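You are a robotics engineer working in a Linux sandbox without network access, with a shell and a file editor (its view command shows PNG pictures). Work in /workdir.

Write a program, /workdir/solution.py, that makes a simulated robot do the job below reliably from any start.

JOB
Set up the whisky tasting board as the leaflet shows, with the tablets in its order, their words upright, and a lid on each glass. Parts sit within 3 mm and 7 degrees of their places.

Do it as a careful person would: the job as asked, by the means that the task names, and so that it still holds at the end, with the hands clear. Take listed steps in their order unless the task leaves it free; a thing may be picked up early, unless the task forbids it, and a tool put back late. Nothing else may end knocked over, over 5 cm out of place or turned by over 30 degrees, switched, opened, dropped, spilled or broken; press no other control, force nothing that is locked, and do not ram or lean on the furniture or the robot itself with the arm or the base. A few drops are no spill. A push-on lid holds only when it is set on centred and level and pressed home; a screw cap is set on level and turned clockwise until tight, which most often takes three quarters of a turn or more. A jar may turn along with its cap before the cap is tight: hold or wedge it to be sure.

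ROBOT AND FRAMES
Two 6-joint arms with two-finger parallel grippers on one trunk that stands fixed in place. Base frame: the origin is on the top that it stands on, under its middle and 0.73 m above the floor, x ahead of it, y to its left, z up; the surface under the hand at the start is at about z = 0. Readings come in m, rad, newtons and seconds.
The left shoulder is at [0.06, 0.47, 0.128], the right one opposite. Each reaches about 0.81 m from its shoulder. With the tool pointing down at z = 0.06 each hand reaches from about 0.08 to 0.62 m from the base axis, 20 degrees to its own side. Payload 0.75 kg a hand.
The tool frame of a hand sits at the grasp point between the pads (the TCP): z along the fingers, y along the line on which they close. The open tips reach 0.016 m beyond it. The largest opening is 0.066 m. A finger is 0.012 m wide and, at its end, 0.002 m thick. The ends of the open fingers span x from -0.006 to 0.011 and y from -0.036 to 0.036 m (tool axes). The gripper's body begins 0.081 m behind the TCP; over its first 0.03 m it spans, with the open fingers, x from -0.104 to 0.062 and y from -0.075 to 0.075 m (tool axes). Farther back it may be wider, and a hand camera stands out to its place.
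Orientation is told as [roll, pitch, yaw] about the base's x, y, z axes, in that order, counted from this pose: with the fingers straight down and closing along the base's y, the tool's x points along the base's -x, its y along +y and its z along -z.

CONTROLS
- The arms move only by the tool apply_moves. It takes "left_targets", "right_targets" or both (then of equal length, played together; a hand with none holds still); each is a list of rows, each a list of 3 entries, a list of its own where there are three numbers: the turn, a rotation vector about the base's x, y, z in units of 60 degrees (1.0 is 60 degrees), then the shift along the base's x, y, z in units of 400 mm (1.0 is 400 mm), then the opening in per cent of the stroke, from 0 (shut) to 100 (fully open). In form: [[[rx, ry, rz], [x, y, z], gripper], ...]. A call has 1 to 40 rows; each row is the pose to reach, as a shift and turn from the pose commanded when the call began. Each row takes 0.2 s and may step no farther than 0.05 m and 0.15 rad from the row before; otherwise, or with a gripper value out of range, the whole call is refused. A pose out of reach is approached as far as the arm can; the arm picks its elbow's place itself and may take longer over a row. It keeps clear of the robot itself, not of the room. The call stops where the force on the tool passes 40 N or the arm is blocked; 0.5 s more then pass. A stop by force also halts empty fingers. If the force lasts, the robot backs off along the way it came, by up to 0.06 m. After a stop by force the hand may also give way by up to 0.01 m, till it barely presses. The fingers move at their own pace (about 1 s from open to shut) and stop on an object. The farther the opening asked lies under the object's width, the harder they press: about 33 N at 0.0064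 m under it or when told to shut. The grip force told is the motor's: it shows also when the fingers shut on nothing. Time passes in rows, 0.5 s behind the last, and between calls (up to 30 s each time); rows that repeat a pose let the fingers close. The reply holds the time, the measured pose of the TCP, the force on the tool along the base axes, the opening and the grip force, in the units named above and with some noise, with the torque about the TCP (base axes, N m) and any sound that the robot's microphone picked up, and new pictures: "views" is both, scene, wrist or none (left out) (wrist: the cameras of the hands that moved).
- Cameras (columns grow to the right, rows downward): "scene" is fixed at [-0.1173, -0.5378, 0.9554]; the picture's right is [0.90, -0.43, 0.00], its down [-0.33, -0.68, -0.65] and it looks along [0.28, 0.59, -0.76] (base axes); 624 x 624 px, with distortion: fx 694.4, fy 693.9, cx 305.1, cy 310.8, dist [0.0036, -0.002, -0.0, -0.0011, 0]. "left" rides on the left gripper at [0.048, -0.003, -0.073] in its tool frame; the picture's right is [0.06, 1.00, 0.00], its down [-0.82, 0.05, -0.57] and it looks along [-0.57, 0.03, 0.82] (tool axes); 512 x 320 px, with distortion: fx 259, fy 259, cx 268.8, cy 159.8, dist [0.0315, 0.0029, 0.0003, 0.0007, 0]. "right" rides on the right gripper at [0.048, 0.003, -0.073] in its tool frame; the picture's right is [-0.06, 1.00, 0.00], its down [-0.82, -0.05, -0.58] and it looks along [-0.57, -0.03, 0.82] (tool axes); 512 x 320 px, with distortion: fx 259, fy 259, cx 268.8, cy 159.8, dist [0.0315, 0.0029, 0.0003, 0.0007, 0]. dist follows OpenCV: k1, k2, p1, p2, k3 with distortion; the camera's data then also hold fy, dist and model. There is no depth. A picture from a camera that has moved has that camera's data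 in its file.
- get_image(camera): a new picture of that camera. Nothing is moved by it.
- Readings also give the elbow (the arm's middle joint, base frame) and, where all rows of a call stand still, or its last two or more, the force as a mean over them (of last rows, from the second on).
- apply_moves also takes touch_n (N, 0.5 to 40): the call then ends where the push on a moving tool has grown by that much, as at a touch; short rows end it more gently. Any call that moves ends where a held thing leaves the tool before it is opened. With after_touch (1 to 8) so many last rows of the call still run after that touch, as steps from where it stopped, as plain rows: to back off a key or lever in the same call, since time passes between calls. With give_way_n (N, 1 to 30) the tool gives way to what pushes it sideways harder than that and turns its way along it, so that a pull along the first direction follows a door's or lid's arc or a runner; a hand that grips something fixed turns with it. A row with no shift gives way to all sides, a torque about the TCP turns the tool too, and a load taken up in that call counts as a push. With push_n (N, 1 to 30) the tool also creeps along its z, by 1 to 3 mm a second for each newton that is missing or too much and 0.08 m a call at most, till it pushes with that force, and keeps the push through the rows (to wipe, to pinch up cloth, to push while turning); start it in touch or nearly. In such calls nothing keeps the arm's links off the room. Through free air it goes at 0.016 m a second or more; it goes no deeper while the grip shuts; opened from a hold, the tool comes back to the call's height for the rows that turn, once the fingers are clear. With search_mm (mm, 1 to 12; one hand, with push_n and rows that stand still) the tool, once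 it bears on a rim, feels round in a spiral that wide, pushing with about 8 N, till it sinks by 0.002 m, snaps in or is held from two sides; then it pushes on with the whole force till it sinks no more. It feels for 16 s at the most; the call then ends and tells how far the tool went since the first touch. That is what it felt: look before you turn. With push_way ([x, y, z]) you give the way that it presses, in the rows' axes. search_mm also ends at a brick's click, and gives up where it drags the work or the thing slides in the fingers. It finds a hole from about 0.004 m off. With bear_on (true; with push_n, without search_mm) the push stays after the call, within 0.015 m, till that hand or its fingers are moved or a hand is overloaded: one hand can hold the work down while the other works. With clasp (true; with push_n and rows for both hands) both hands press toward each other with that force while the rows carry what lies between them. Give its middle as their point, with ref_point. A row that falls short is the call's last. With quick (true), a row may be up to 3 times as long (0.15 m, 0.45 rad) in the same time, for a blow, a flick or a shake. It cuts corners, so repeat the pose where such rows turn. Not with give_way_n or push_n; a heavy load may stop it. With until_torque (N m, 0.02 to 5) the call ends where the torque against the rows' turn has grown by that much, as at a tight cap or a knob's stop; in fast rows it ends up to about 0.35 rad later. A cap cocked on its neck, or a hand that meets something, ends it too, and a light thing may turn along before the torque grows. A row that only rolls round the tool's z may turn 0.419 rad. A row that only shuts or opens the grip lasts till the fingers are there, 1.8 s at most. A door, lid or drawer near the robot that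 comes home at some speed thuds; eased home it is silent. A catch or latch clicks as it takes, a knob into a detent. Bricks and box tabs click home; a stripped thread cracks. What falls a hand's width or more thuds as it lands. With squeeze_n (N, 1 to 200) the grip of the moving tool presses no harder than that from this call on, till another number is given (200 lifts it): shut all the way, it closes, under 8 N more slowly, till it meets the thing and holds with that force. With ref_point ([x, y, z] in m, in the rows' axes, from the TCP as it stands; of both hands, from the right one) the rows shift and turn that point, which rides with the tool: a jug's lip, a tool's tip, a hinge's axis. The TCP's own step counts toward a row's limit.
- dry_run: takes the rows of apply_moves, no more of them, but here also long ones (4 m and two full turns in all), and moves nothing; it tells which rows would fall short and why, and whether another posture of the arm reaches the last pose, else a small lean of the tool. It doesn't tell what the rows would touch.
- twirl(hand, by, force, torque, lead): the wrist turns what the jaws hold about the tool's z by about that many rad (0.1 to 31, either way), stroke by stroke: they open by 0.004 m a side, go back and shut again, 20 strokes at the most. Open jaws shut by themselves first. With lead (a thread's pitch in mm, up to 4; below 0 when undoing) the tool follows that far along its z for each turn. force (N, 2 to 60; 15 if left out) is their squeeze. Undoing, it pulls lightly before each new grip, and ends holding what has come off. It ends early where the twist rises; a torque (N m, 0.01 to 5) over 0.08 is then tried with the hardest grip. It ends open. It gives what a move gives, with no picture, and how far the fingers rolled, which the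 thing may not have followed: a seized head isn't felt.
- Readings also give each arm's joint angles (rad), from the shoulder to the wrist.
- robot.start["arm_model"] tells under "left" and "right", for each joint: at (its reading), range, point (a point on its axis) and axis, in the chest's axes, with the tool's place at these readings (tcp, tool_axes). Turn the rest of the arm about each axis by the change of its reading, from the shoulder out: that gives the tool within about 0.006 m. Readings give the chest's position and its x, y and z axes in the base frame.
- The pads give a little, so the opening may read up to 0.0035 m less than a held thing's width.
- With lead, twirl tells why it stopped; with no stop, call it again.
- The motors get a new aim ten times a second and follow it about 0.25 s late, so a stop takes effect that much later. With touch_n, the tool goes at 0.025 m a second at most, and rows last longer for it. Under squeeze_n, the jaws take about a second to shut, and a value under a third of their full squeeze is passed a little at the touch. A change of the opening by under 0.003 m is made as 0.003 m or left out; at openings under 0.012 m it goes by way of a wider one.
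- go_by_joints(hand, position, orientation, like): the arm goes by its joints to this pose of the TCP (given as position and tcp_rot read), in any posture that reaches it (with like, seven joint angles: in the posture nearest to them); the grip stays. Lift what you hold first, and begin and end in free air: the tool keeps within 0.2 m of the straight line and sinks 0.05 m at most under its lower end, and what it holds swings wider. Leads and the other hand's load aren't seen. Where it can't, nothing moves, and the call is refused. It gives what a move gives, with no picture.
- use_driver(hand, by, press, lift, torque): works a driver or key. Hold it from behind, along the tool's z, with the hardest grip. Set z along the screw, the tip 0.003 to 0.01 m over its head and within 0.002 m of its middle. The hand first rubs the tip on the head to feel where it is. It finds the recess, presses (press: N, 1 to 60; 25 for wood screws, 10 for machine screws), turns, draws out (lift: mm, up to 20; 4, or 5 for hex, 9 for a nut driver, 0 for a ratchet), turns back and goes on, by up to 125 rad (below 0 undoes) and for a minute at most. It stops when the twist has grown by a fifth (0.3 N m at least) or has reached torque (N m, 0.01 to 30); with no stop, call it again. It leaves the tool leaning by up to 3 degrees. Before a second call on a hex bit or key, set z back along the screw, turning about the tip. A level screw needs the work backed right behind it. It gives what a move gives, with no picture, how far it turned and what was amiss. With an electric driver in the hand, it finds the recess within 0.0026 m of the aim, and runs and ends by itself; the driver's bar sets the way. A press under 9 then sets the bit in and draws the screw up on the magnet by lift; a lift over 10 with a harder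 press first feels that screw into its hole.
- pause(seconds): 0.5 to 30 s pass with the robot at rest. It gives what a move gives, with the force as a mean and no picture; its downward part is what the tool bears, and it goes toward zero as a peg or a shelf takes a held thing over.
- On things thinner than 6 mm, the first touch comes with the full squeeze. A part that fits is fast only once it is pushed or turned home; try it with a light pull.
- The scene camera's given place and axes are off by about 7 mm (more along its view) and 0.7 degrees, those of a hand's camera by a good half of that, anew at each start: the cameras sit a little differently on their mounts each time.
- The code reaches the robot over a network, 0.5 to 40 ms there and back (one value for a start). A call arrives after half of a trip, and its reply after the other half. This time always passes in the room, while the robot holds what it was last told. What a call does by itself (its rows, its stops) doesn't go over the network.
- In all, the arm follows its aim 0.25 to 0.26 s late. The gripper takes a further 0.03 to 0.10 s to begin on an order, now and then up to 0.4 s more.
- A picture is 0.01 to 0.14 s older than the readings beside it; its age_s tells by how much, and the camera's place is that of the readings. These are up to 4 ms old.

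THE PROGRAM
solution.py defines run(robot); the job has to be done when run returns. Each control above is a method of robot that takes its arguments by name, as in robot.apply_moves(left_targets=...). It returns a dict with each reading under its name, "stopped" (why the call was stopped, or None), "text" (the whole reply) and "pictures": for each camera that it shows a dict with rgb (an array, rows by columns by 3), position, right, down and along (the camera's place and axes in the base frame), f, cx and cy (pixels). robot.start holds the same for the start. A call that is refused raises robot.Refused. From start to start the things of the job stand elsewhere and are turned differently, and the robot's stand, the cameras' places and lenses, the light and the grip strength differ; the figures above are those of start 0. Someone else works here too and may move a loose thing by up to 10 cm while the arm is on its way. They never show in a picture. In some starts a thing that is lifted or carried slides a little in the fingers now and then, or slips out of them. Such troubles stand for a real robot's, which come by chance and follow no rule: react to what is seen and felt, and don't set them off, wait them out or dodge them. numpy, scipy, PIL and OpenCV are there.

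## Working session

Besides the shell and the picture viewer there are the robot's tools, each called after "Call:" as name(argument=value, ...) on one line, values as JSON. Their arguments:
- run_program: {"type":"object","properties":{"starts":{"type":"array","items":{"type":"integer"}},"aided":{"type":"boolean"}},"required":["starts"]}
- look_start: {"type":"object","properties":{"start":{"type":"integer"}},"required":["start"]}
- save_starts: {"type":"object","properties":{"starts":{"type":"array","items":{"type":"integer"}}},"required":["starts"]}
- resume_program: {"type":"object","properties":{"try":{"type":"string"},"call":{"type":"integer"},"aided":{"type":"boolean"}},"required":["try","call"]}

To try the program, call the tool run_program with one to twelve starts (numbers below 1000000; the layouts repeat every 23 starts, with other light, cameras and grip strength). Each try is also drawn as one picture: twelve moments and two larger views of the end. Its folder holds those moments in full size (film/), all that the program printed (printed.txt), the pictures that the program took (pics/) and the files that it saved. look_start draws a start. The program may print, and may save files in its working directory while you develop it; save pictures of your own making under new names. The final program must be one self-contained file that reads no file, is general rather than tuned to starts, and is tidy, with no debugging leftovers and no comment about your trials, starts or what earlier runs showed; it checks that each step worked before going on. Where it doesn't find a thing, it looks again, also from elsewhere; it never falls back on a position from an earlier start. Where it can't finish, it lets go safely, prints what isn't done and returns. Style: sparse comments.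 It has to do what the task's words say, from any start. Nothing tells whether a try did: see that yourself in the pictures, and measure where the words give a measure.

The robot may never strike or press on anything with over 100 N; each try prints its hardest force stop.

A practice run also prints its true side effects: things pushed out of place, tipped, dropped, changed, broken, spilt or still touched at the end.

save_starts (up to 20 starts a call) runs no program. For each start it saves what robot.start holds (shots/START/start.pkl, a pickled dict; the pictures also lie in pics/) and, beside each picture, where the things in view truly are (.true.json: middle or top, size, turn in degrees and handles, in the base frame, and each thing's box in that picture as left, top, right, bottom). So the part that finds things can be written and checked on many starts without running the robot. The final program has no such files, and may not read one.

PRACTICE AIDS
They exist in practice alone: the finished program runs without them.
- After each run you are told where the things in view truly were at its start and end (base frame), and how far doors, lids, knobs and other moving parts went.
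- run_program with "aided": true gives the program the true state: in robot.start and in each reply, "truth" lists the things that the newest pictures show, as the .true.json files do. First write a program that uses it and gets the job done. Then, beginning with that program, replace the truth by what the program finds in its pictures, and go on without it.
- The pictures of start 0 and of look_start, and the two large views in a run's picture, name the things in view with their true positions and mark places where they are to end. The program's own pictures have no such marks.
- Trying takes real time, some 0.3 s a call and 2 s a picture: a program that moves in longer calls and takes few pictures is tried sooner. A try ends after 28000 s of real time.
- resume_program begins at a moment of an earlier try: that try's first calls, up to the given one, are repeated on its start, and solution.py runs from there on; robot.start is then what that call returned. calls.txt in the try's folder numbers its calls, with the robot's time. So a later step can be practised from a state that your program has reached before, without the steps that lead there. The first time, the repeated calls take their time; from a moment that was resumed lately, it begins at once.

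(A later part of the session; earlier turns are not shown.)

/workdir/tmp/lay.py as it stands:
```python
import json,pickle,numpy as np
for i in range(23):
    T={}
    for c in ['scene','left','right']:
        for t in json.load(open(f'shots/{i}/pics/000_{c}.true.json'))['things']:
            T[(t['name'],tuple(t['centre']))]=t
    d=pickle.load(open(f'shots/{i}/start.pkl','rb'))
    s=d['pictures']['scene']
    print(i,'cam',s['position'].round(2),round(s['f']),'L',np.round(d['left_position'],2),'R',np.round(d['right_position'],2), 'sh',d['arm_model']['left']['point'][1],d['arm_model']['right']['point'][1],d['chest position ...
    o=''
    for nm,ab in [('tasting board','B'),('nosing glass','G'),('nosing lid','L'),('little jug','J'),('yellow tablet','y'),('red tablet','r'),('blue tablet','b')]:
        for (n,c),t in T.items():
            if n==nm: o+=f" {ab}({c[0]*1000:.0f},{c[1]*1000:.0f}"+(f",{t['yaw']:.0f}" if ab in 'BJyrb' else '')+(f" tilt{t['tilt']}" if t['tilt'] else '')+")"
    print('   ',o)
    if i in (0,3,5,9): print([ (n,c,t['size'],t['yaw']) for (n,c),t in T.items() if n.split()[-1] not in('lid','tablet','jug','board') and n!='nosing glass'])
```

```bash
cd /workdir && ls -la . src dev exp tmp runs && cat src/a_geom.py src/b_arm.py dev/wrap.py
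```

```text
.:
total 56
drwxr-xr-x 10 agent agent  4096 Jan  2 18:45 .
drwxr-xr-x 22 root  root   4096 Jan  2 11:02 ..
drwxr-xr-x  2 agent agent  4096 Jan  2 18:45 dev
drwxr-xr-x  2 agent agent  4096 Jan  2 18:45 exp
drwxr-xr-x  2 agent agent  4096 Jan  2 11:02 pics
drwxr-xr-x 12 agent agent  4096 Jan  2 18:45 runs
drwxr-xr-x 25 agent agent  4096 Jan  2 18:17 shots
-rw-r--r--  1 agent agent 10300 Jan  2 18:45 solution.py
drwxr-xr-x  2 agent agent  4096 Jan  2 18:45 src
drwxr-xr-x  3 agent agent  4096 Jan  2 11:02 start0
drwxr-xr-x  2 agent agent  4096 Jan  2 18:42 tmp

dev:
total 12
drwxr-xr-x  2 agent agent 4096 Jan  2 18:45 .
drwxr-xr-x 10 agent agent 4096 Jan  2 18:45 ..
-rw-r--r--  1 agent agent 1230 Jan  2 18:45 wrap.py

exp:
total 28
drwxr-xr-x  2 agent agent 4096 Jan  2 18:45 .
drwxr-xr-x 10 agent agent 4096 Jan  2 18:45 ..
-rw-r--r--  1 agent agent 1599 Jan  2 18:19 base.py
-rw-r--r--  1 agent agent 1387 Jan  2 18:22 kin.py
-rw-r--r--  1 agent agent 1594 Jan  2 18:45 servo.py
-rw-r--r--  1 agent agent 5268 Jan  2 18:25 vis0.py

runs:
total 48
drwxr-xr-x 12 agent agent 4096 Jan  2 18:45 .
drwxr-xr-x 10 agent agent 4096 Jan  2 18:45 ..
drwxr-xr-x  4 agent agent 4096 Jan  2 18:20 003_start0
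drwxr-xr-x  4 agent agent 4096 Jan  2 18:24 004_start0
drwxr-xr-x  4 agent agent 4096 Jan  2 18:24 004_start1
drwxr-xr-x  4 agent agent 4096 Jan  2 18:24 004_start2
drwxr-xr-x  4 agent agent 4096 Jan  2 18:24 004_start4
drwxr-xr-x  4 agent agent 4096 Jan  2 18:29 005_start0
drwxr-xr-x  4 agent agent 4096 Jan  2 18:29 005_start1
drwxr-xr-x  4 agent agent 4096 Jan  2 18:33 006_start0
drwxr-xr-x  4 agent agent 4096 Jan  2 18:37 007_start0
drwxr-xr-x  4 agent agent 4096 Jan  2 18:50 008_start1

src:
total 20
drwxr-xr-x  2 agent agent 4096 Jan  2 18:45 .
drwxr-xr-x 10 agent agent 4096 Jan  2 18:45 ..
-rw-r--r--  1 agent agent 2329 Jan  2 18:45 a_geom.py
-rw-r--r--  1 agent agent 5147 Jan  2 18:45 b_arm.py

tmp:
total 259604
drwxr-xr-x  2 agent agent      4096 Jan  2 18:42 .
drwxr-xr-x 10 agent agent      4096 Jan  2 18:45 ..
-rw-r--r--  1 agent agent  52442570 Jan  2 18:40 V7.pkl
-rw-r--r--  1 agent agent 188792912 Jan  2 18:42 Vf.pkl
-rw-r--r--  1 agent agent   1782381 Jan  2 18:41 a.png
-rw-r--r--  1 agent agent   1072009 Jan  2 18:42 b.png
-rw-r--r--  1 agent agent   1861654 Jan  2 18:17 c.png
-rw-r--r--  1 agent agent   3312855 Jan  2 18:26 cal1.pkl
-rw-r--r--  1 agent agent      1381 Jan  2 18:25 cal1.py
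-rw-r--r--  1 agent agent   3220190 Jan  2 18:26 cal2.pkl
-rw-r--r--  1 agent agent      2861 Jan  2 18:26 cal2.py
-rw-r--r--  1 agent agent      3824 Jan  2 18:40 cal3.py
-rw-r--r--  1 agent agent       695 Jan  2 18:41 fing.py
-rw-r--r--  1 agent agent      2698 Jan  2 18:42 fing2.py
-rw-r--r--  1 agent agent      1079 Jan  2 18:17 lay.py
-rw-r--r--  1 agent agent   3454166 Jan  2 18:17 m0.png
-rw-r--r--  1 agent agent   3430418 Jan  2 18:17 m1.png
-rw-r--r--  1 agent agent   3490746 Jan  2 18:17 m2.png
-rw-r--r--  1 agent agent   2894041 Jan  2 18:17 m3.png
-rw-r--r--  1 agent agent       772 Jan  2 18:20 mo.py
-rw-r--r--  1 agent agent       519 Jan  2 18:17 mont.py
-rw-r--r--  1 agent agent       911 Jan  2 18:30 plot.py
-rw-r--r--  1 agent agent       944 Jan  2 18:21 rect.py
-rw-r--r--  1 agent agent       573 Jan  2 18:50 t.py
"""Sets up the whisky tasting board: tablets, glasses, lids and jug, in the leaflet's order."""
import heapq

import cv2
import numpy as np
from scipy.optimize import least_squares
from scipy.spatial.transform import Rotation

MM = 1e-3
DEG = np.pi / 180
X, Y, Z = np.eye(3)
TOOL_DOWN = np.diag([-1.0, 1.0, -1.0])


class Trouble(Exception):
    """A step did not work out."""


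# ---------------------------------------------------------------- geometry

def turn(axis, angle):
    angle = np.asarray(angle, float)
    i, j = (axis + 1) % 3, (axis + 2) % 3
    R = np.zeros(angle.shape + (3, 3))
    R[..., axis, axis] = 1
    R[..., i, i] = R[..., j, j] = np.cos(angle)
    R[..., j, i] = np.sin(angle)
    R[..., i, j] = -np.sin(angle)
    return R


def frame(R=np.eye(3), p=np.zeros(3)):
    R, p = np.asarray(R, float), np.asarray(p, float)
    T = np.zeros(np.broadcast_shapes(R.shape[:-2], p.shape[:-1]) + (4, 4))
    T[..., :3, :3], T[..., :3, 3], T[..., 3, 3] = R, p, 1
    return T


def shift(p):
    return frame(p=p)


def upright(x, y, z=0.0, yaw=0.0):
    return frame(turn(2, yaw), [x, y, z])


def twist(v):
    """Pose from a rotation vector and a shift."""
    return frame(Rotation.from_rotvec(v[..., :3]).as_matrix(), v[..., 3:])


def untwist(T):
    return np.concatenate([Rotation.from_matrix(T[..., :3, :3]).as_rotvec(), T[..., :3, 3]], -1)


inverse = np.linalg.inv
norm = np.linalg.norm


def carry(T, points):
    return points @ np.swapaxes(T[..., :3, :3], -1, -2) + T[..., None, :3, 3]


def unit(v):
    return v / (norm(v, axis=-1, keepdims=True) + 1e-12)


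def wrap(angle):
    return (angle + np.pi) % (2 * np.pi) - np.pi


def yaw_of(T):
    return np.arctan2(T[1, 0], T[0, 0])


def tilt_of(T):
    return np.arccos(np.clip(T[2, 2], -1, 1))


def gap(A, B):
    return norm(A[:2, 3] - B[:2, 3])


def tool_pose(state):
    """A state is x, y, z, yaw, pitch and roll of the tool."""
    s = np.asarray(state, float)
    return frame(turn(2, s[..., 3]) @ turn(1, s[..., 4]) @ turn(0, s[..., 5]) @ TOOL_DOWN, s[..., :3])


def circle(radius, z, count=48):
    a = np.arange(count) * 2 * np.pi / count
    return np.stack([radius * np.cos(a), radius * np.sin(a), np.full(count, float(z))], 1)


def grid(*axes):
    return np.stack(np.meshgrid(*axes, indexing="ij"), -1).reshape(-1, len(axes))


# ---------------------------------------------------------------- the arms

KINK = 0.196
WRIST_TO_TOOL = np.array([[0.0, 0, 1], [0, 1, 0], [-1, 0, 0]])
JOINT_LOW = np.array([-170, -95, 30, -150, 12, -165]) * DEG
JOINT_HIGH = np.array([170, 66, 170, 150, 121, 165]) * DEG
FULL_OPENING = 66 * MM
DEAD_BAND = np.array([0.13, 0.9, 0.4, 0.2, 0.25, 0.2]) * DEG
SAG = np.array([0, -0.65, 0, 0, -0.5, 0]) * DEG


class Arm:
    """Kinematics and motion of one arm. Poses are true ones: the readings plus the calibration."""

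    def __init__(self, robot, name):
        self.robot, self.name = robot, name
        model = robot.start["arm_model"][name]
        points = np.array(model["point"] + [model["tcp"]])
        self.shoulder = points[1] + robot.start["chest position"]
        self.upper, self.fore, self.hand = (norm(points[a] - points[b]) for a, b in ((1, 3), (3, 5), (5, 7)))
        self.offsets = np.zeros(6)
        self.opening = FULL_OPENING
        self.bias = SAG.copy()
        self.read(robot.start)
        self.command = self.forward(self.joints)
        picture = robot.start["pictures"][name]
        self.given_mount = inverse(self.command) @ camera_pose(picture)
        self.mount = self.given_mount

    def links(self, q):
        waist = turn(2, q[..., 0])
        elbow = self.shoulder + self.upper * (waist @ turn(1, q[..., 1] + KINK))[..., 2]
        corner = self.shoulder + self.upper * np.cos(KINK) * (waist @ turn(1, q[..., 1]))[..., 2]
        return corner, elbow, waist @ turn(1, q[..., 1] + q[..., 2] - np.pi / 2)

    def forward(self, q):
        _, elbow, fore = self.links(q)
        R = fore @ turn(0, q[..., 3]) @ turn(1, q[..., 4]) @ turn(0, q[..., 5]) @ WRIST_TO_TOOL
        return frame(R, elbow + self.fore * fore[..., 0] + self.hand * R[..., 2])

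    def solve(self, T):
        d = T[..., :3, 3] - self.hand * T[..., :3, 2] - self.shoulder
        a, b, c = self.upper, self.fore, norm(d, axis=-1)
        q = np.zeros(d.shape[:-1] + (6,))
        q[..., 0] = np.arctan2(d[..., 1], d[..., 0])
        lift = np.arccos(np.clip((a * a + c * c - b * b) / (2 * a * c), -1, 1))
        q[..., 1] = np.arccos(d[..., 2] / c) - lift - KINK
        q[..., 2] = np.pi + KINK - np.arccos(np.clip((a * a + b * b - c * c) / (2 * a * b), -1, 1))
        R = np.swapaxes(self.links(q)[2], -1, -2) @ T[..., :3, :3] @ WRIST_TO_TOOL.T
        q[..., 3] = np.arctan2(R[..., 1, 0], -R[..., 2, 0])
        q[..., 4] = np.arccos(np.clip(R[..., 0, 0], -1, 1))
        q[..., 5] = np.arctan2(R[..., 0, 1], R[..., 0, 2])
        return q

    def slack(self, q):
        """How far true joint angles are from their nearest limit."""
        q = q - self.offsets
        return np.minimum(q - JOINT_LOW, JOINT_HIGH - q).min(-1)

    def read(self, reply):
        roll, pitch, yaw = reply[self.name + "_tcp_rot"]
        self.joints = self.solve(tool_pose([*reply[self.name + "_position"], yaw, pitch, roll]))
        self.width = reply[self.name + "_gripper_width"]
        self.force = np.array(reply[self.name + "_contact_force"])

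    @property
    def pose(self):
        return self.forward(self.joints + self.offsets)

    def state_of(self, T):
        R = T[..., :3, :3] @ TOOL_DOWN
        q = self.solve(T)
        yaw = np.arctan2(R[..., 1, 0], R[..., 0, 0])
        natural = q[..., 0] - q[..., 5]
        angles = [natural + wrap(yaw - natural), -np.arcsin(R[..., 2, 0]), np.arctan2(R[..., 2, 1], R[..., 2, 2])]
        return np.concatenate([T[..., :3, 3], np.stack(angles, -1)], -1)

    def send(self, commands, **options):
        """Plays commanded poses as rows; returns why the call was stopped, if it was."""
        steps, last = [], self.command
        for T in commands:
            rotation, move = Rotation.from_matrix(T[:3, :3] @ last[:3, :3].T).as_rotvec(), T[:3, 3] - last[:3, 3]
            count = int(max(norm(rotation) / 0.14, norm(move) / 0.045)) + 1
            for k in np.arange(1, count + 1) / count:
                steps.append(frame(Rotation.from_rotvec(rotation * k).as_matrix() @ last[:3, :3], last[:3, 3] + move * k))
            last = T
        for first in range(0, len(steps), 40):
            part = np.array(steps[first:first + 40])
            turns = Rotation.from_matrix(part[:, :3, :3] @ self.command[:3, :3].T).as_rotvec() / (60 * DEG)
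            shifts = (part[:, :3, 3] - self.command[:3, 3]) / 0.4
            grip = float(np.clip(100 * self.opening / FULL_OPENING, 0, 100))
            rows = [[r.round(7).tolist(), s.round(7).tolist(), grip] for r, s in zip(turns, shifts)]
            reply = self.robot.apply_moves(**{self.name + "_targets": rows}, **options)
            self.read(reply)
            if reply["stopped"]:
                note("STOPPED", self.name, reply["stopped"])
                self.command = self.forward(self.joints)
                self.bias = SAG.copy()
                return reply["stopped"]
            self.command = part[-1]
        return None


def camera_pose(picture):
    axes = np.array([picture["right"], picture["down"], picture["along"]]).T
    return frame(Rotation.from_matrix(axes).as_matrix(), picture["position"])




# ---- development wrapper
import pickle as _pickle, traceback as _tb
_notes=[]
class _Rec:
    def __init__(s,r): s._r=r; s.start=r.start; s.Refused=r.Refused; s.log=[('start',{},dict(r.start))]
    def __getattr__(s,n):
        f=getattr(s._r,n)
        def g(**k):
            try: o=f(**k)
            except s.Refused as e:
                s.log.append((n,k,{'refused':str(e)})); raise
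            s.log.append((n,k,dict(o)))
            if 'truth' in o: s.truth=o['truth']
            return o
        return g
_rec=None
def note(*a):
    with np.printoptions(precision=2,suppress=True,linewidth=200):
        _notes.append('%d '%(len(_rec.log)-1 if _rec else 0)+' '.join('%.2f'%x if isinstance(x,float) else str(x) for x in a))
_run=run
def run(robot):
    global _rec
    _rec=_Rec(robot)
    try: _run(_rec)
    except Exception:
        _notes.append(_tb.format_exc()); raise
    finally:
        open('notes.txt','w').write('\n'.join(_notes)+'\n')
        for n,k,o in _rec.log:
            o.pop('text',None)
            if 'pictures' in o: o['pictures']={c:{a:(cv2.imencode('.png',b)[1] if a=='rgb' else b) for a,b in p.items()} for c,p in o['pictures'].items()}
        _pickle.dump(_rec.log,open('log.pkl','wb'))
```

```bash
cd /workdir && cat exp/vis0.py && cat tmp/cal3.py && cat tmp/mo.py && python3 tmp/lay.py
```

```text
import numpy as np, cv2
from kin import *
class View:
    def __init__(s,pic,hand=True):
        s.rgb=pic['rgb']; s.p=np.array(pic['position'],float)
        s.R=Rot.from_matrix(np.array([pic['right'],pic['down'],pic['along']]).T).as_matrix()
        s.f=np.array([pic['f'],pic.get('fy',pic['f'])]); s.c=np.array([pic['cx'],pic['cy']]); s.k=np.array(pic['dist'])
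        s.img=cv2.GaussianBlur(s.rgb.astype(np.float32),(0,0),0.7); s.h,s.w=s.rgb.shape[:2]
        s.free=np.ones((s.h,s.w),np.uint8)
        if hand:
            dark=(cv2.GaussianBlur(s.img,(0,0),1).max(2)<58).astype(np.uint8)
            dark=cv2.morphologyEx(dark,cv2.MORPH_OPEN,np.ones((9,9),np.uint8))
            n,l=cv2.connectedComponents(dark); keep=np.unique(l[-1]); m=np.isin(l,keep[keep>0]).astype(np.uint8)
            s.free=1-cv2.dilate(m,np.ones((11,11),np.uint8))
    def pix(s,X):
        z=np.maximum(X[...,2],1e-3); x=X[...,0]/z; y=X[...,1]/z; r=np.minimum(x*x+y*y,4); k=s.k; d=1+r*(k[0]+r*k[1])
        return np.stack([s.f[0]*(x*d+2*k[2]*x*y+k[3]*(r+2*x*x))+s.c[0],s.f[1]*(y*d+k[2]*(r+2*y*y)+2*k[3]*x*y)+s.c[1]],-1)
    def ok(s,uv,m=3):
        u=np.rint(uv[...,0]).astype(int);v=np.rint(uv[...,1]).astype(int)
        i=(u>=m)&(u<s.w-m)&(v>=m)&(v<s.h-m)
        return i&(s.free[np.clip(v,0,s.h-1),np.clip(u,0,s.w-1)]>0)
def samp(img,uv):
    sh=uv.shape[:-1]; uv=uv.astype(np.float32).reshape(sh[0],-1,2)
    return cv2.remap(img,uv[...,0],uv[...,1],cv2.INTER_LINEAR,borderMode=cv2.BORDER_REPLICATE).reshape(sh+img.shape[2:])
G0=dict(x0=-125,dx=80,yr=18,r=27.5,xj=122,yj=0,rj=26.5,ys=-40,sl=22.8,sw=3.8,hx=170,hy=56)
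def board_model(g=G0):
    P=[];N=[];K=[]
    def rect(cx,cy,hx,hy,step,sign,kind):
        for a,b,n in [(hx,hy,(0,1)),(hx,hy,(0,-1)),(hy,hx,(1,0)),(hy,hx,(-1,0))]:
            n=np.array(n);t=np.array([-n[1],n[0]]);m=max(2,int(round(2*(a-1.5)/step)))
            for u in ((np.arange(m)+.5)/m*2-1)*(a-1.5):
                P.append([cx,cy]+n*b+t*u);N.append(n*sign);K.append(kind)
    rect(0,0,g['hx'],g['hy'],6,1,0)
    for i in range(4):
        c,r=([g['x0']+g['dx']*i,g['yr']],g['r']) if i<3 else ([g['xj'],g['yj']],g['rj'])
        for a in np.arange(40)*np.pi/20:
            n=np.array([np.cos(a),np.sin(a)]);P.append(c+n*r);N.append(-n);K.append(1)
        if i<3: rect(c[0],g['ys'],g['sl'],g['sw'],3.5,-1,2)
    P=np.c_[np.array(P)/1000,np.full(len(P),0.024)];N=np.c_[np.array(N),np.zeros(len(P))]
    return P,N,np.array(K)
BP,BN,BK=board_model()
def normals(v,X,Nc,Tc):
    uv=v.pix(X);t=v.pix(X+Tc*1e-4)-uv;n=np.stack([t[:,1],-t[:,0]],1);n/=np.linalg.norm(n,axis=1)[:,None]+1e-12
    n*=np.sign(((v.pix(X+Nc*1e-4)-uv)*n).sum(1))[:,None]
    return uv,n
def coarse(v,R,t,deg=7):
    X=BP@R.T+t; uv,n=normals(v,X,BN@R.T,np.cross([0,0,1],BN)@R.T)
    r=cv2.GaussianBlur(v.img[...,0],(0,0),1.0);m=cv2.GaussianBlur(r,(0,0),3)+10
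    gx=cv2.Sobel(r,-1,1,0)/8/m;gy=cv2.Sobel(r,-1,0,1)/8/m
    wood=cv2.dilate(((v.img[...,0]>1.2*v.img[...,1])&(v.img[...,0]>1.6*v.img[...,2])).astype(np.uint8),np.ones((3,3)))
    E=[]
    for k in range(12):
        a=k*np.pi/6;e=-(gx*np.cos(a)+gy*np.sin(a));e=np.clip(e/0.04,0,1)*(e>0.8*np.hypot(gx,gy))*wood*v.free
        E.append(cv2.GaussianBlur(cv2.dilate(e.astype(np.float32),np.ones((3,3))),(0,0),2))
    E=np.array(E);kk=np.rint(np.arctan2(n[:,1],n[:,0])/(np.pi/6)).astype(int)%12
    a=np.arange(-deg,deg+.1,1);W=np.array([[x,y,z] for x in a for y in a for z in(-4,-2,0,2,4)])
    Rs=Rot.from_rotvec(np.radians(W)).as_matrix();best=[]
    for dz in(-0.012,0,0.012):
        u=v.pix(np.einsum('kij,nj->kni',Rs,X+[0,0,dz]));ok=v.ok(u);u=np.rint(u).astype(int)
        sc=(E[kk[None],np.clip(u[...,1],0,v.h-1),np.clip(u[...,0],0,v.w-1)]*ok).sum(1);i=sc.argmax()
        best.append((sc[i],Rs[i]@R,Rs[i]@(t+[0,0,dz])))
    return max(best,key=lambda b:b[0])[1:]
def refine(v,R,t,model=(BP,BN,BK),sig=(5,4,3,2,1.5,1,1)):
    P,N,K=model;T=np.cross([0,0,1],N)
    for sg in sig:
        X=P@R.T+t;uv,n=normals(v,X,N@R.T,T@R.T);ok=v.ok(uv)&(X[:,2]>0.02)
        X,uv,n=X[ok],uv[ok],n[ok]
        d=np.arange(-2.5*sg-2,2.5*sg+2.1,.5);tt=np.c_[n[:,1],-n[:,0]]
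        pr=np.mean([samp(v.img,uv[:,None]+n[:,None]*d[None,:,None]+tt[:,None]*o) for o in(-1,0,1)],0)
        a,b=pr[:,:-2],pr[:,2:];d=d[1:-1]
        e=(a[...,0]-b[...,0]);e=np.where((K[ok]==0)[:,None],np.maximum(e,(b[...,2]-a[...,2])*.6),e)/(pr[...,0].max(1)[:,None]+10)
        pk=(e[:,1:-1]>=e[:,:-2])&(e[:,1:-1]>e[:,2:])&(e[:,1:-1]>0.012)
        sc=pk*np.sqrt(np.clip(e[:,1:-1],0,.12))*np.exp(-.5*(d[1:-1]/sg/1.5)**2);i=sc.argmax(1)+1;j=np.arange(len(i))
        e0,e1,e2=e[j,i-1],e[j,i],e[j,i+1];res=d[i]+.25*(e0-e2)/np.minimum(e0-2*e1+e2,-1e-6)
        w=(sc.max(1)>0)*np.clip(e1/.05,0,1)
        Jp=np.stack([((v.pix(X+np.eye(3)[k]*1e-5)-uv)*n).sum(1)/1e-5 for k in range(3)],1)
        Jm=np.c_[np.cross(X,Jp),Jp];x=np.zeros(6)
        for _ in range(5):
            r=res-Jm@x;ww=w/(1+(r/(sg*.5))**2)**2
            H=Jm.T@(Jm*ww[:,None]);x=np.linalg.solve(H+np.diag([400]*3+[1e4]*3)*sg**2,Jm.T@(ww*res))
        R=rot(x[:3])@R;t=rot(x[:3])@t+x[3:]
    r=res-Jm@x;good=(w>0)&(abs(r)<1)
    return R,t,dict(n=ok.sum(),good=good.sum(),rms=np.sqrt(np.mean(r[good]**2)),H=H,idx=np.where(ok)[0][good],obs=(uv+n*res[:,None])[good],nrm=n[good],w=w[good])
import sys;sys.path.insert(0,'exp');sys.path.insert(0,'tmp')
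from vis0 import *;from base import *;from mo import montage
from scipy.optimize import least_squares
np.set_printoptions(precision=2,suppress=True,linewidth=170)
def lg(R): return Rot.from_matrix(R).as_rotvec()
def calibrate(L,upto):
    B=[t for t in L[0][2]['truth'] if t['name']=='tasting board'][0]
    K={h:Kin(L[0][2],h) for h in('left','right')}
    Rb=rot([0,0,np.radians(B['yaw'])]);tb=np.array(B['centre'][:2]+[0]);rows=[]
    def row(o,h):
        q=np.array(o[h+'_joint angles'])[J];p=np.array(o[h+'_position']);R=Rot.from_euler('xyz',o[h+'_tcp_rot']).as_matrix()@R0
        v=View(o['pictures'][h]);return dict(h=h,q=q,p=p,R=R,cp=R.T@(v.p-p),cR=R.T@v.R,v=v,w=o[h+'_gripper_width'])
    for n,a,o in L[1:upto]:
        for h in o['pictures']:
            r=row(o,h);v=r['v']
            if r['w']<0.06: continue
            R1,t1=coarse(v,v.R.T@Rb,v.R.T@(tb-v.p));r['bR'],r['bt'],inf=refine(v,R1,t1)
            if inf['good']>150 and inf['good']>.8*inf['n']: rows.append(r)
    def cam(r,x):
        x=x[:12] if r['h']=='left' else x[12:24];k=K[r['h']]
        p0,Ra=k.fk(r['q']);p1,R1=k.fk(r['q']+x[:6]);p=r['p']+p1-p0;R=R1@Ra.T@r['R']
        return p+R@(r['cp']+x[6:9]),R@rot(x[9:12])@r['cR'],p,R
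    def res(x):
        o=[];Rb=rot([0,0,np.radians(B['yaw'])+x[26]]);t=tb+[x[24],x[25],0]
        for r in rows:
            pc,Rc,_,_=cam(r,x);Rt=Rb@r['bR'].T;pt=t-Rt@r['bt'];o.append(np.r_[(pt-pc)*1000,np.degrees(lg(Rt@Rc.T))*4])
        return np.r_[np.ravel(o),x[:24]/np.tile([.05]*6+[.003]*3+[.006]*3,2)*.5,x[24:26]/.0005,x[26]/.005]
    x=least_squares(res,np.zeros(27),x_scale=.01,loss='soft_l1').x
    def view(o,h):
        r=row(o,h);v=r['v'];v.p,v.R,v.tp,v.tR=cam(r,x);v.w_=r['w'];return v
    return view,x
if __name__=='__main__':
    L=pickle.load(open('runs/007_start0/log.pkl','rb'));view,x=calibrate(L,28);print(np.degrees(x[:6]),x[6:9]*1e3,np.degrees(x[12:18]),x[18:21]*1e3,x[24:]*1e3)
    V={i:view(o,h) for i,(n,a,o) in enumerate(L) for h in o['pictures'] if i>26}
    pickle.dump(V,open('tmp/V7.pkl','wb'))
    for i in range(40,50): print(i,L[i][2]['left_position'],np.degrees(L[i][2]['left_tcp_rot']),L[i][2]['stopped'])
    def side(v,c,u,W,H,s,z0=-5):
        a,z=np.meshgrid(np.arange(-W,W,1/s),np.arange(H,z0,-1/s));P=np.array([c[0],c[1],0])+(a[...,None]*u+z[...,None]*np.array([0,0,1]))/1000
        im=samp(v.rgb[...,::-1].copy(),v.pix((P-v.p)@v.R));im=np.clip(im*1.3,0,255).astype(np.uint8)
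        for k in range(-W//10*10+10,W,10):
            for zz in range(0,H,5 if H<50 else 10): cv2.circle(im,(int((k+W)*s),int((H-zz)*s)),1,(255,0,0) if k and zz else (0,0,255),-1)
        return im
    def perp(v,c): d=np.array([c[0],c[1],0])-v.p;u=np.array([d[1],-d[0],0]);return u/np.linalg.norm(u)
    print(list(V))
    lid=(.118,-.12);g=(.41,-.148);ja=np.array([np.cos(np.radians(113)),np.sin(np.radians(113)),0]);j=np.array([.225,-.06,0])-ja*.0095
    ims=[np.vstack([side(V[29],lid,perp(V[29],lid),30,35,9),side(V[30],lid,perp(V[30],lid),30,35,9)]),side(V[32],j,ja,50,85,7),side(V[38],g,perp(V[38],g),40,135,5.5)]
    h=max(i.shape[0] for i in ims);cv2.imwrite('tmp/a.png',np.hstack([cv2.copyMakeBorder(i,0,h-i.shape[0],0,0,0) for i in ims]))
    for i in (29,30,32,38): print(V[i].p)
    # room corner at rail
    def tri(obs):
        A=np.zeros((3,3));b=np.zeros(3)
        for s,uv in obs:
            v=View(pickle.load(open(f'shots/{s}/start.pkl','rb'))['pictures']['scene'],False);d=v.R@np.r_[(np.array(uv)-v.c)/v.f,1];d/=np.linalg.norm(d);M=np.eye(3)-np.outer(d,d);A+=M;b+=M@v.p
        return np.linalg.solve(A,b)
    print('rail',tri([(0,(425,5)),(1,(252,130)),(4,(275,170)),(13,(250,108)),(18,(385,70)),(20,(360,67))]),'table',tri([(0,(412,139)),(20,(361,165)),(18,(380,176)),(17,(362,148)),(19,(412,89))]))
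import sys,cv2,numpy as np,glob
def montage(fs,out,cols=3,scale=1.0):
    ims=[]
    for f in fs:
        im=cv2.imread(f) if isinstance(f,str) else f
        if scale!=1: im=cv2.resize(im,None,fx=scale,fy=scale,interpolation=cv2.INTER_CUBIC if scale>1 else cv2.INTER_AREA)
        if isinstance(f,str): cv2.putText(im,f.split('/')[-1][:-4],(4,14),0,0.5,(0,255,255),1)
        ims.append(im)
    h=max(i.shape[0] for i in ims); w=max(i.shape[1] for i in ims)
    ims=[cv2.copyMakeBorder(i,0,h-i.shape[0],0,w-i.shape[1],0) for i in ims]
    while len(ims)%cols: ims.append(ims[0]*0)
    cv2.imwrite(out,np.vstack([np.hstack(ims[i:i+cols]) for i in range(0,len(ims),cols)]))
if __name__=='__main__':
    montage(sys.argv[4:],sys.argv[1],int(sys.argv[2]),float(sys.argv[3]))
0 cam [-0.12 -0.54  0.96] 694 L [0.3  0.29 0.3 ] R [ 0.4  -0.47  0.2 ] sh [0.06, 0.47, 0.0] [0.06, -0.47, 0.0] 0.1278
     B(381,131,-80) G(452,460) G(337,374) G(410,-148) L(98,150) L(152,46) L(118,-120) J(225,-60,113) y(213,270,-90) r(213,200,-90) b(213,340,-90)
[('perished seal', (0.408, -0.49, 0.004), [0.043, 0.043, 0.008], 90.0), ('optic top', (0.408, -0.41, 0.01), [0.046, 0.046, 0.02], 90.0), ('sight glass', (0.408, -0.33, 0.026), [0.04, 0.04, 0.052], 90.0), ('optic leaflet', (0.577, -0.37, 0.133), [0.42, 0.193, 0.265], -90.0), ('corked nut', (0.408, -0.26, 0.021), [0.028, 0.028, 0.042], 90.0)]
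1 cam [-0.21 -0.6   0.81] 540 L [0.3  0.29 0.3 ] R [ 0.39 -0.47  0.2 ] sh [0.06, 0.47, 0.0] [0.06, -0.47, 0.0] 0.1279
     B(368,138,-80) G(301,393) G(466,427) G(412,-113) L(231,93) L(141,133) L(171,18) J(230,-88,79) y(213,270,-90) r(213,200,-90) b(213,340,-90)
2 cam [-0.29 -0.61  0.74] 850 L [0.32 0.47 0.29] R [ 0.4  -0.47  0.2 ] sh [0.06, 0.47, 0.0] [0.06, -0.47, 0.0] 0.128
     B(394,156,81) G(338,487) G(452,462) G(352,-113) L(258,497) L(183,208) L(148,-77) J(221,66,-163) y(263,270,-90) r(263,200,-90) b(263,340,-90)
3 cam [-0.17  0.44  0.98] 554 L [0.3  0.33 0.34] R [ 0.4  -0.47  0.2 ] sh [0.06, 0.47, 0.0] [0.06, -0.47, 0.0] 0.1279
     B(370,177,-89) G(96,194) G(486,428) G(223,-7) L(245,89) L(60,97) L(116,-74) J(143,105,80) y(213,270,-90) r(213,200,-90) b(213,340,-90)
[('perished seal', (0.408, -0.49, 0.004), [0.043, 0.043, 0.008], 90.0), ('optic top', (0.408, -0.41, 0.01), [0.046, 0.046, 0.02], 90.0), ('sight glass', (0.408, -0.33, 0.026), [0.04, 0.04, 0.052], 90.0), ('new seal', (0.278, -0.49, 0.004), [0.043, 0.043, 0.008], 90.0), ('optic leaflet', (0.577, -0.37, 0.133), [0.42, 0.193, 0.265], -90.0)]
4 cam [-0.32 -0.69  0.64] 486 L [0.29 0.3  0.34] R [ 0.4  -0.47  0.2 ] sh [0.06, 0.47, 0.0] [0.06, -0.47, 0.0] 0.128
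     B(341,132,-108) G(279,446) G(412,443) G(405,-171) L(140,278) L(142,-101) L(128,100) J(314,-108,-73) y(213,270,-90) r(213,200,-90) b(213,340,-90)
5 cam [0.11 0.16 0.99] 725 L [0.31 0.37 0.31] R [ 0.29 -0.03  0.26] sh [0.06, 0.47, 0.0] [0.06, -0.47, 0.0] 0.1281
     B(446,225,-95) G(116,338) G(297,133) G(430,-119) L(298,19) L(349,-68) L(465,-8) J(106,108,-158) y(263,320,-90) r(263,250,-90) b(263,390,-90)
[('scrap tray', (0.328, -0.185, 0.011), [0.1, 0.08, 0.022], -90.0), ('sight glass', (0.458, -0.28, 0.026), [0.04, 0.04, 0.052], 90.0), ('tasting board leaflet', (0.627, 0.21, 0.133), [0.42, 0.193, 0.265], -90.0)]
6 cam [-0.41 -0.56  1.  ] 850 L [0.34 0.43 0.28] R [ 0.29 -0.01  0.21] sh [0.06, 0.47, 0.0] [0.06, -0.47, 0.0] 0.128
     B(330,178,-96) G(97,230) G(414,437) G(388,-148) L(233,-47) L(197,98) L(105,105) J(138,-156,-163) y(213,270,-90) r(213,200,-90) b(213,340,-90)
7 cam [-0.15 -0.51  0.88] 741 L [0.28 0.31 0.33] R [ 0.4  -0.47  0.2 ] sh [0.06, 0.47, 0.0] [0.06, -0.47, 0.0] 0.128
     B(374,216,-86) G(326,461) G(487,445) G(364,-14) L(211,128) L(257,-2) L(428,-143) J(131,33,-149) y(213,320,-90) r(213,250,-90) b(213,390,-90)
8 cam [-0.51 -0.61  1.44] 850 L [0.33 0.4  0.3 ] R [0.29 0.01 0.21] sh [0.06, 0.47, 0.0] [0.06, -0.47, 0.0] 0.1281
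     B(402,234,-91) G(389,530) G(305,484) G(516,-30) L(123,221) L(421,-152) L(328,-13) J(273,84,-148) y(263,320,-90) r(263,250,-90) b(263,390,-90)
9 cam [-0.25 -0.64  1.2 ] 742 L [0.33 0.44 0.24] R [ 0.4  -0.47  0.2 ] sh [0.06, 0.47, 0.0] [0.06, -0.47, 0.0] 0.1279
     B(359,205,-89) G(331,457 tilt88) G(385,490) G(490,-64) L(199,217) L(127,260) L(477,141) J(310,-69,-20) y(263,320,-90) r(263,250,-90) b(263,390,-90)
[('perished seal', (0.458, -0.44, 0.004), [0.043, 0.043, 0.008], 90.0), ('optic top', (0.458, -0.36, 0.01), [0.046, 0.046, 0.02], 90.0), ('sight glass', (0.458, -0.28, 0.026), [0.04, 0.04, 0.052], 90.0), ('optic leaflet', (0.627, -0.32, 0.133), [0.42, 0.193, 0.265], -90.0), ('corked nut', (0.458, -0.21, 0.021), [0.028, 0.028, 0.042], 90.0)]
10 cam [0.1  0.31 1.01] 555 L [0.3  0.33 0.27] R [ 0.35 -0.04  0.21] sh [0.06, 0.47, 0.0] [0.06, -0.47, 0.0] 0.1279
     B(410,158,-94) G(200,310) G(459,412) G(436,-70) L(218,11) L(168,169) L(107,-39) J(289,-126,-1) y(263,270,-90) r(263,200,-90) b(263,340,-90)
11 cam [-0.21 -0.43  0.99] 607 L [0.35 0.42 0.27] R [ 0.39 -0.47  0.2 ] sh [0.06, 0.47, 0.0] [0.06, -0.47, 0.0] 0.1279
     B(360,113,-89) G(365,364) G(376,489) G(494,-112) L(53,260) L(246,110) L(126,39) J(200,-57,-21) y(213,270,-90) r(213,200,-90) b(213,340,-90)
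12 cam [-0.35 -0.8   1.3 ] 850 L [0.36 0.45 0.26] R [0.29 0.01 0.21] sh [0.06, 0.47, 0.0] [0.06, -0.47, 0.0] 0.1279
     B(416,213,-92) G(509,484) G(360,477) G(445,-95) L(250,172) L(123,80) L(166,274) J(335,-19,5) y(263,320,-90) r(263,250,-90) b(263,390,-90)
13 cam [-0.61 -0.94  1.31] 850 L [0.31 0.35 0.27] R [ 0.4  -0.47  0.2 ] sh [0.06, 0.47, 0.0] [0.06, -0.47, 0.0] 0.128
     B(374,202,-87) G(565,449) G(439,517) G(382,-115) L(269,-69) L(85,226) L(177,-68) J(141,76,-25) y(213,270,-90) r(213,200,-90) b(213,340,-90)
14 cam [-0.14 -0.49  0.99] 686 L [0.3  0.38 0.27] R [ 0.4  -0.47  0.2 ] sh [0.06, 0.47, 0.0] [0.06, -0.47, 0.0] 0.128
     B(286,153,76) G(321,457) G(55,284) G(434,-108) L(353,-68) L(127,-146) L(61,116) J(242,-89,130) y(163,270,-90) r(163,200,-90) b(163,340,-90)
15 cam [-0.48 -0.94  0.89] 719 L [0.31 0.48 0.24] R [ 0.4  -0.47  0.2 ] sh [0.06, 0.47, 0.0] [0.06, -0.47, 0.0] 0.1281
     B(364,255,-89) G(131,338) G(331,487) G(380,6) L(73,113) L(200,149) L(179,68) J(239,-68,51) y(213,320,-90) r(213,250,-90) b(213,390,-90)
16 cam [-0.06 -0.66  0.82] 550 L [0.32 0.37 0.3 ] R [ 0.4  -0.47  0.2 ] sh [0.06, 0.47, 0.0] [0.06, -0.47, 0.0] 0.128
     B(384,223,-104) G(296,508) G(440,456) G(445,-54) L(343,-13) L(117,347) L(141,61) J(163,-58,166) y(263,320,-90) r(263,250,-90) b(263,390,-90)
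17 cam [-0.18 -0.44  0.99] 687 L [0.34 0.48 0.28] R [ 0.4  -0.47  0.2 ] sh [0.06, 0.47, 0.0] [0.06, -0.47, 0.0] 0.128
     B(369,168,-77) G(453,451) G(276,443) G(333,-89) L(97,163) L(141,-108) L(118,28) J(404,-177,-13) y(213,270,-90) r(213,200,-90) b(213,340,-90)
18 cam [-0.44 -0.94  1.3 ] 850 L [0.28 0.39 0.29] R [0.29 0.   0.22] sh [0.06, 0.47, 0.0] [0.06, -0.47, 0.0] 0.128
     B(350,134,96) G(294,365) G(410,412) G(171,111) L(73,228) L(382,-175) L(117,-94) J(280,-104,119) y(213,270,-90) r(213,200,-90) b(213,340,-90)
19 cam [-0.09 -0.46  1.16] 850 L [0.3  0.3  0.29] R [ 0.29 -0.01  0.21] sh [0.06, 0.47, 0.0] [0.06, -0.47, 0.0] 0.128
     B(383,158,-84) G(338,403) G(438,487) G(233,107) L(142,56) L(232,9) L(350,-109) J(153,-85,-132) y(213,270,-90) r(213,200,-90) b(213,340,-90)
20 cam [-0.05 -0.63  0.89] 546 L [0.33 0.36 0.3 ] R [ 0.4  -0.47  0.2 ] sh [0.06, 0.47, 0.0] [0.06, -0.47, 0.0] 0.128
     B(359,208,84) G(288,466) G(386,519) G(340,-41) L(136,316) L(170,35) L(247,-43) J(141,-46,172) y(213,270,-90) r(213,200,-90) b(213,340,-90)
21 cam [-0.13 -0.54  0.85] 541 L [0.28 0.31 0.3 ] R [ 0.4  -0.47  0.2 ] sh [0.06, 0.47, 0.0] [0.06, -0.47, 0.0] 0.1281
     B(410,203,-96) G(211,364) G(420,496) G(99,94) L(279,122) L(194,55) L(341,-24) J(450,-131,-126) y(263,320,-90) r(263,250,-90) b(263,390,-90)
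22 cam [-0.18 -0.56  0.94] 678 L [0.35 0.43 0.24] R [ 0.4  -0.47  0.2 ] sh [0.06, 0.47, 0.0] [0.06, -0.47, 0.0] 0.128
     B(323,168,-89) G(355,497) G(281,394) G(421,-66) L(57,307) L(164,69) L(128,-53) J(292,-100,-76) y(163,270,-90) r(163,200,-90) b(163,340,-90)
```

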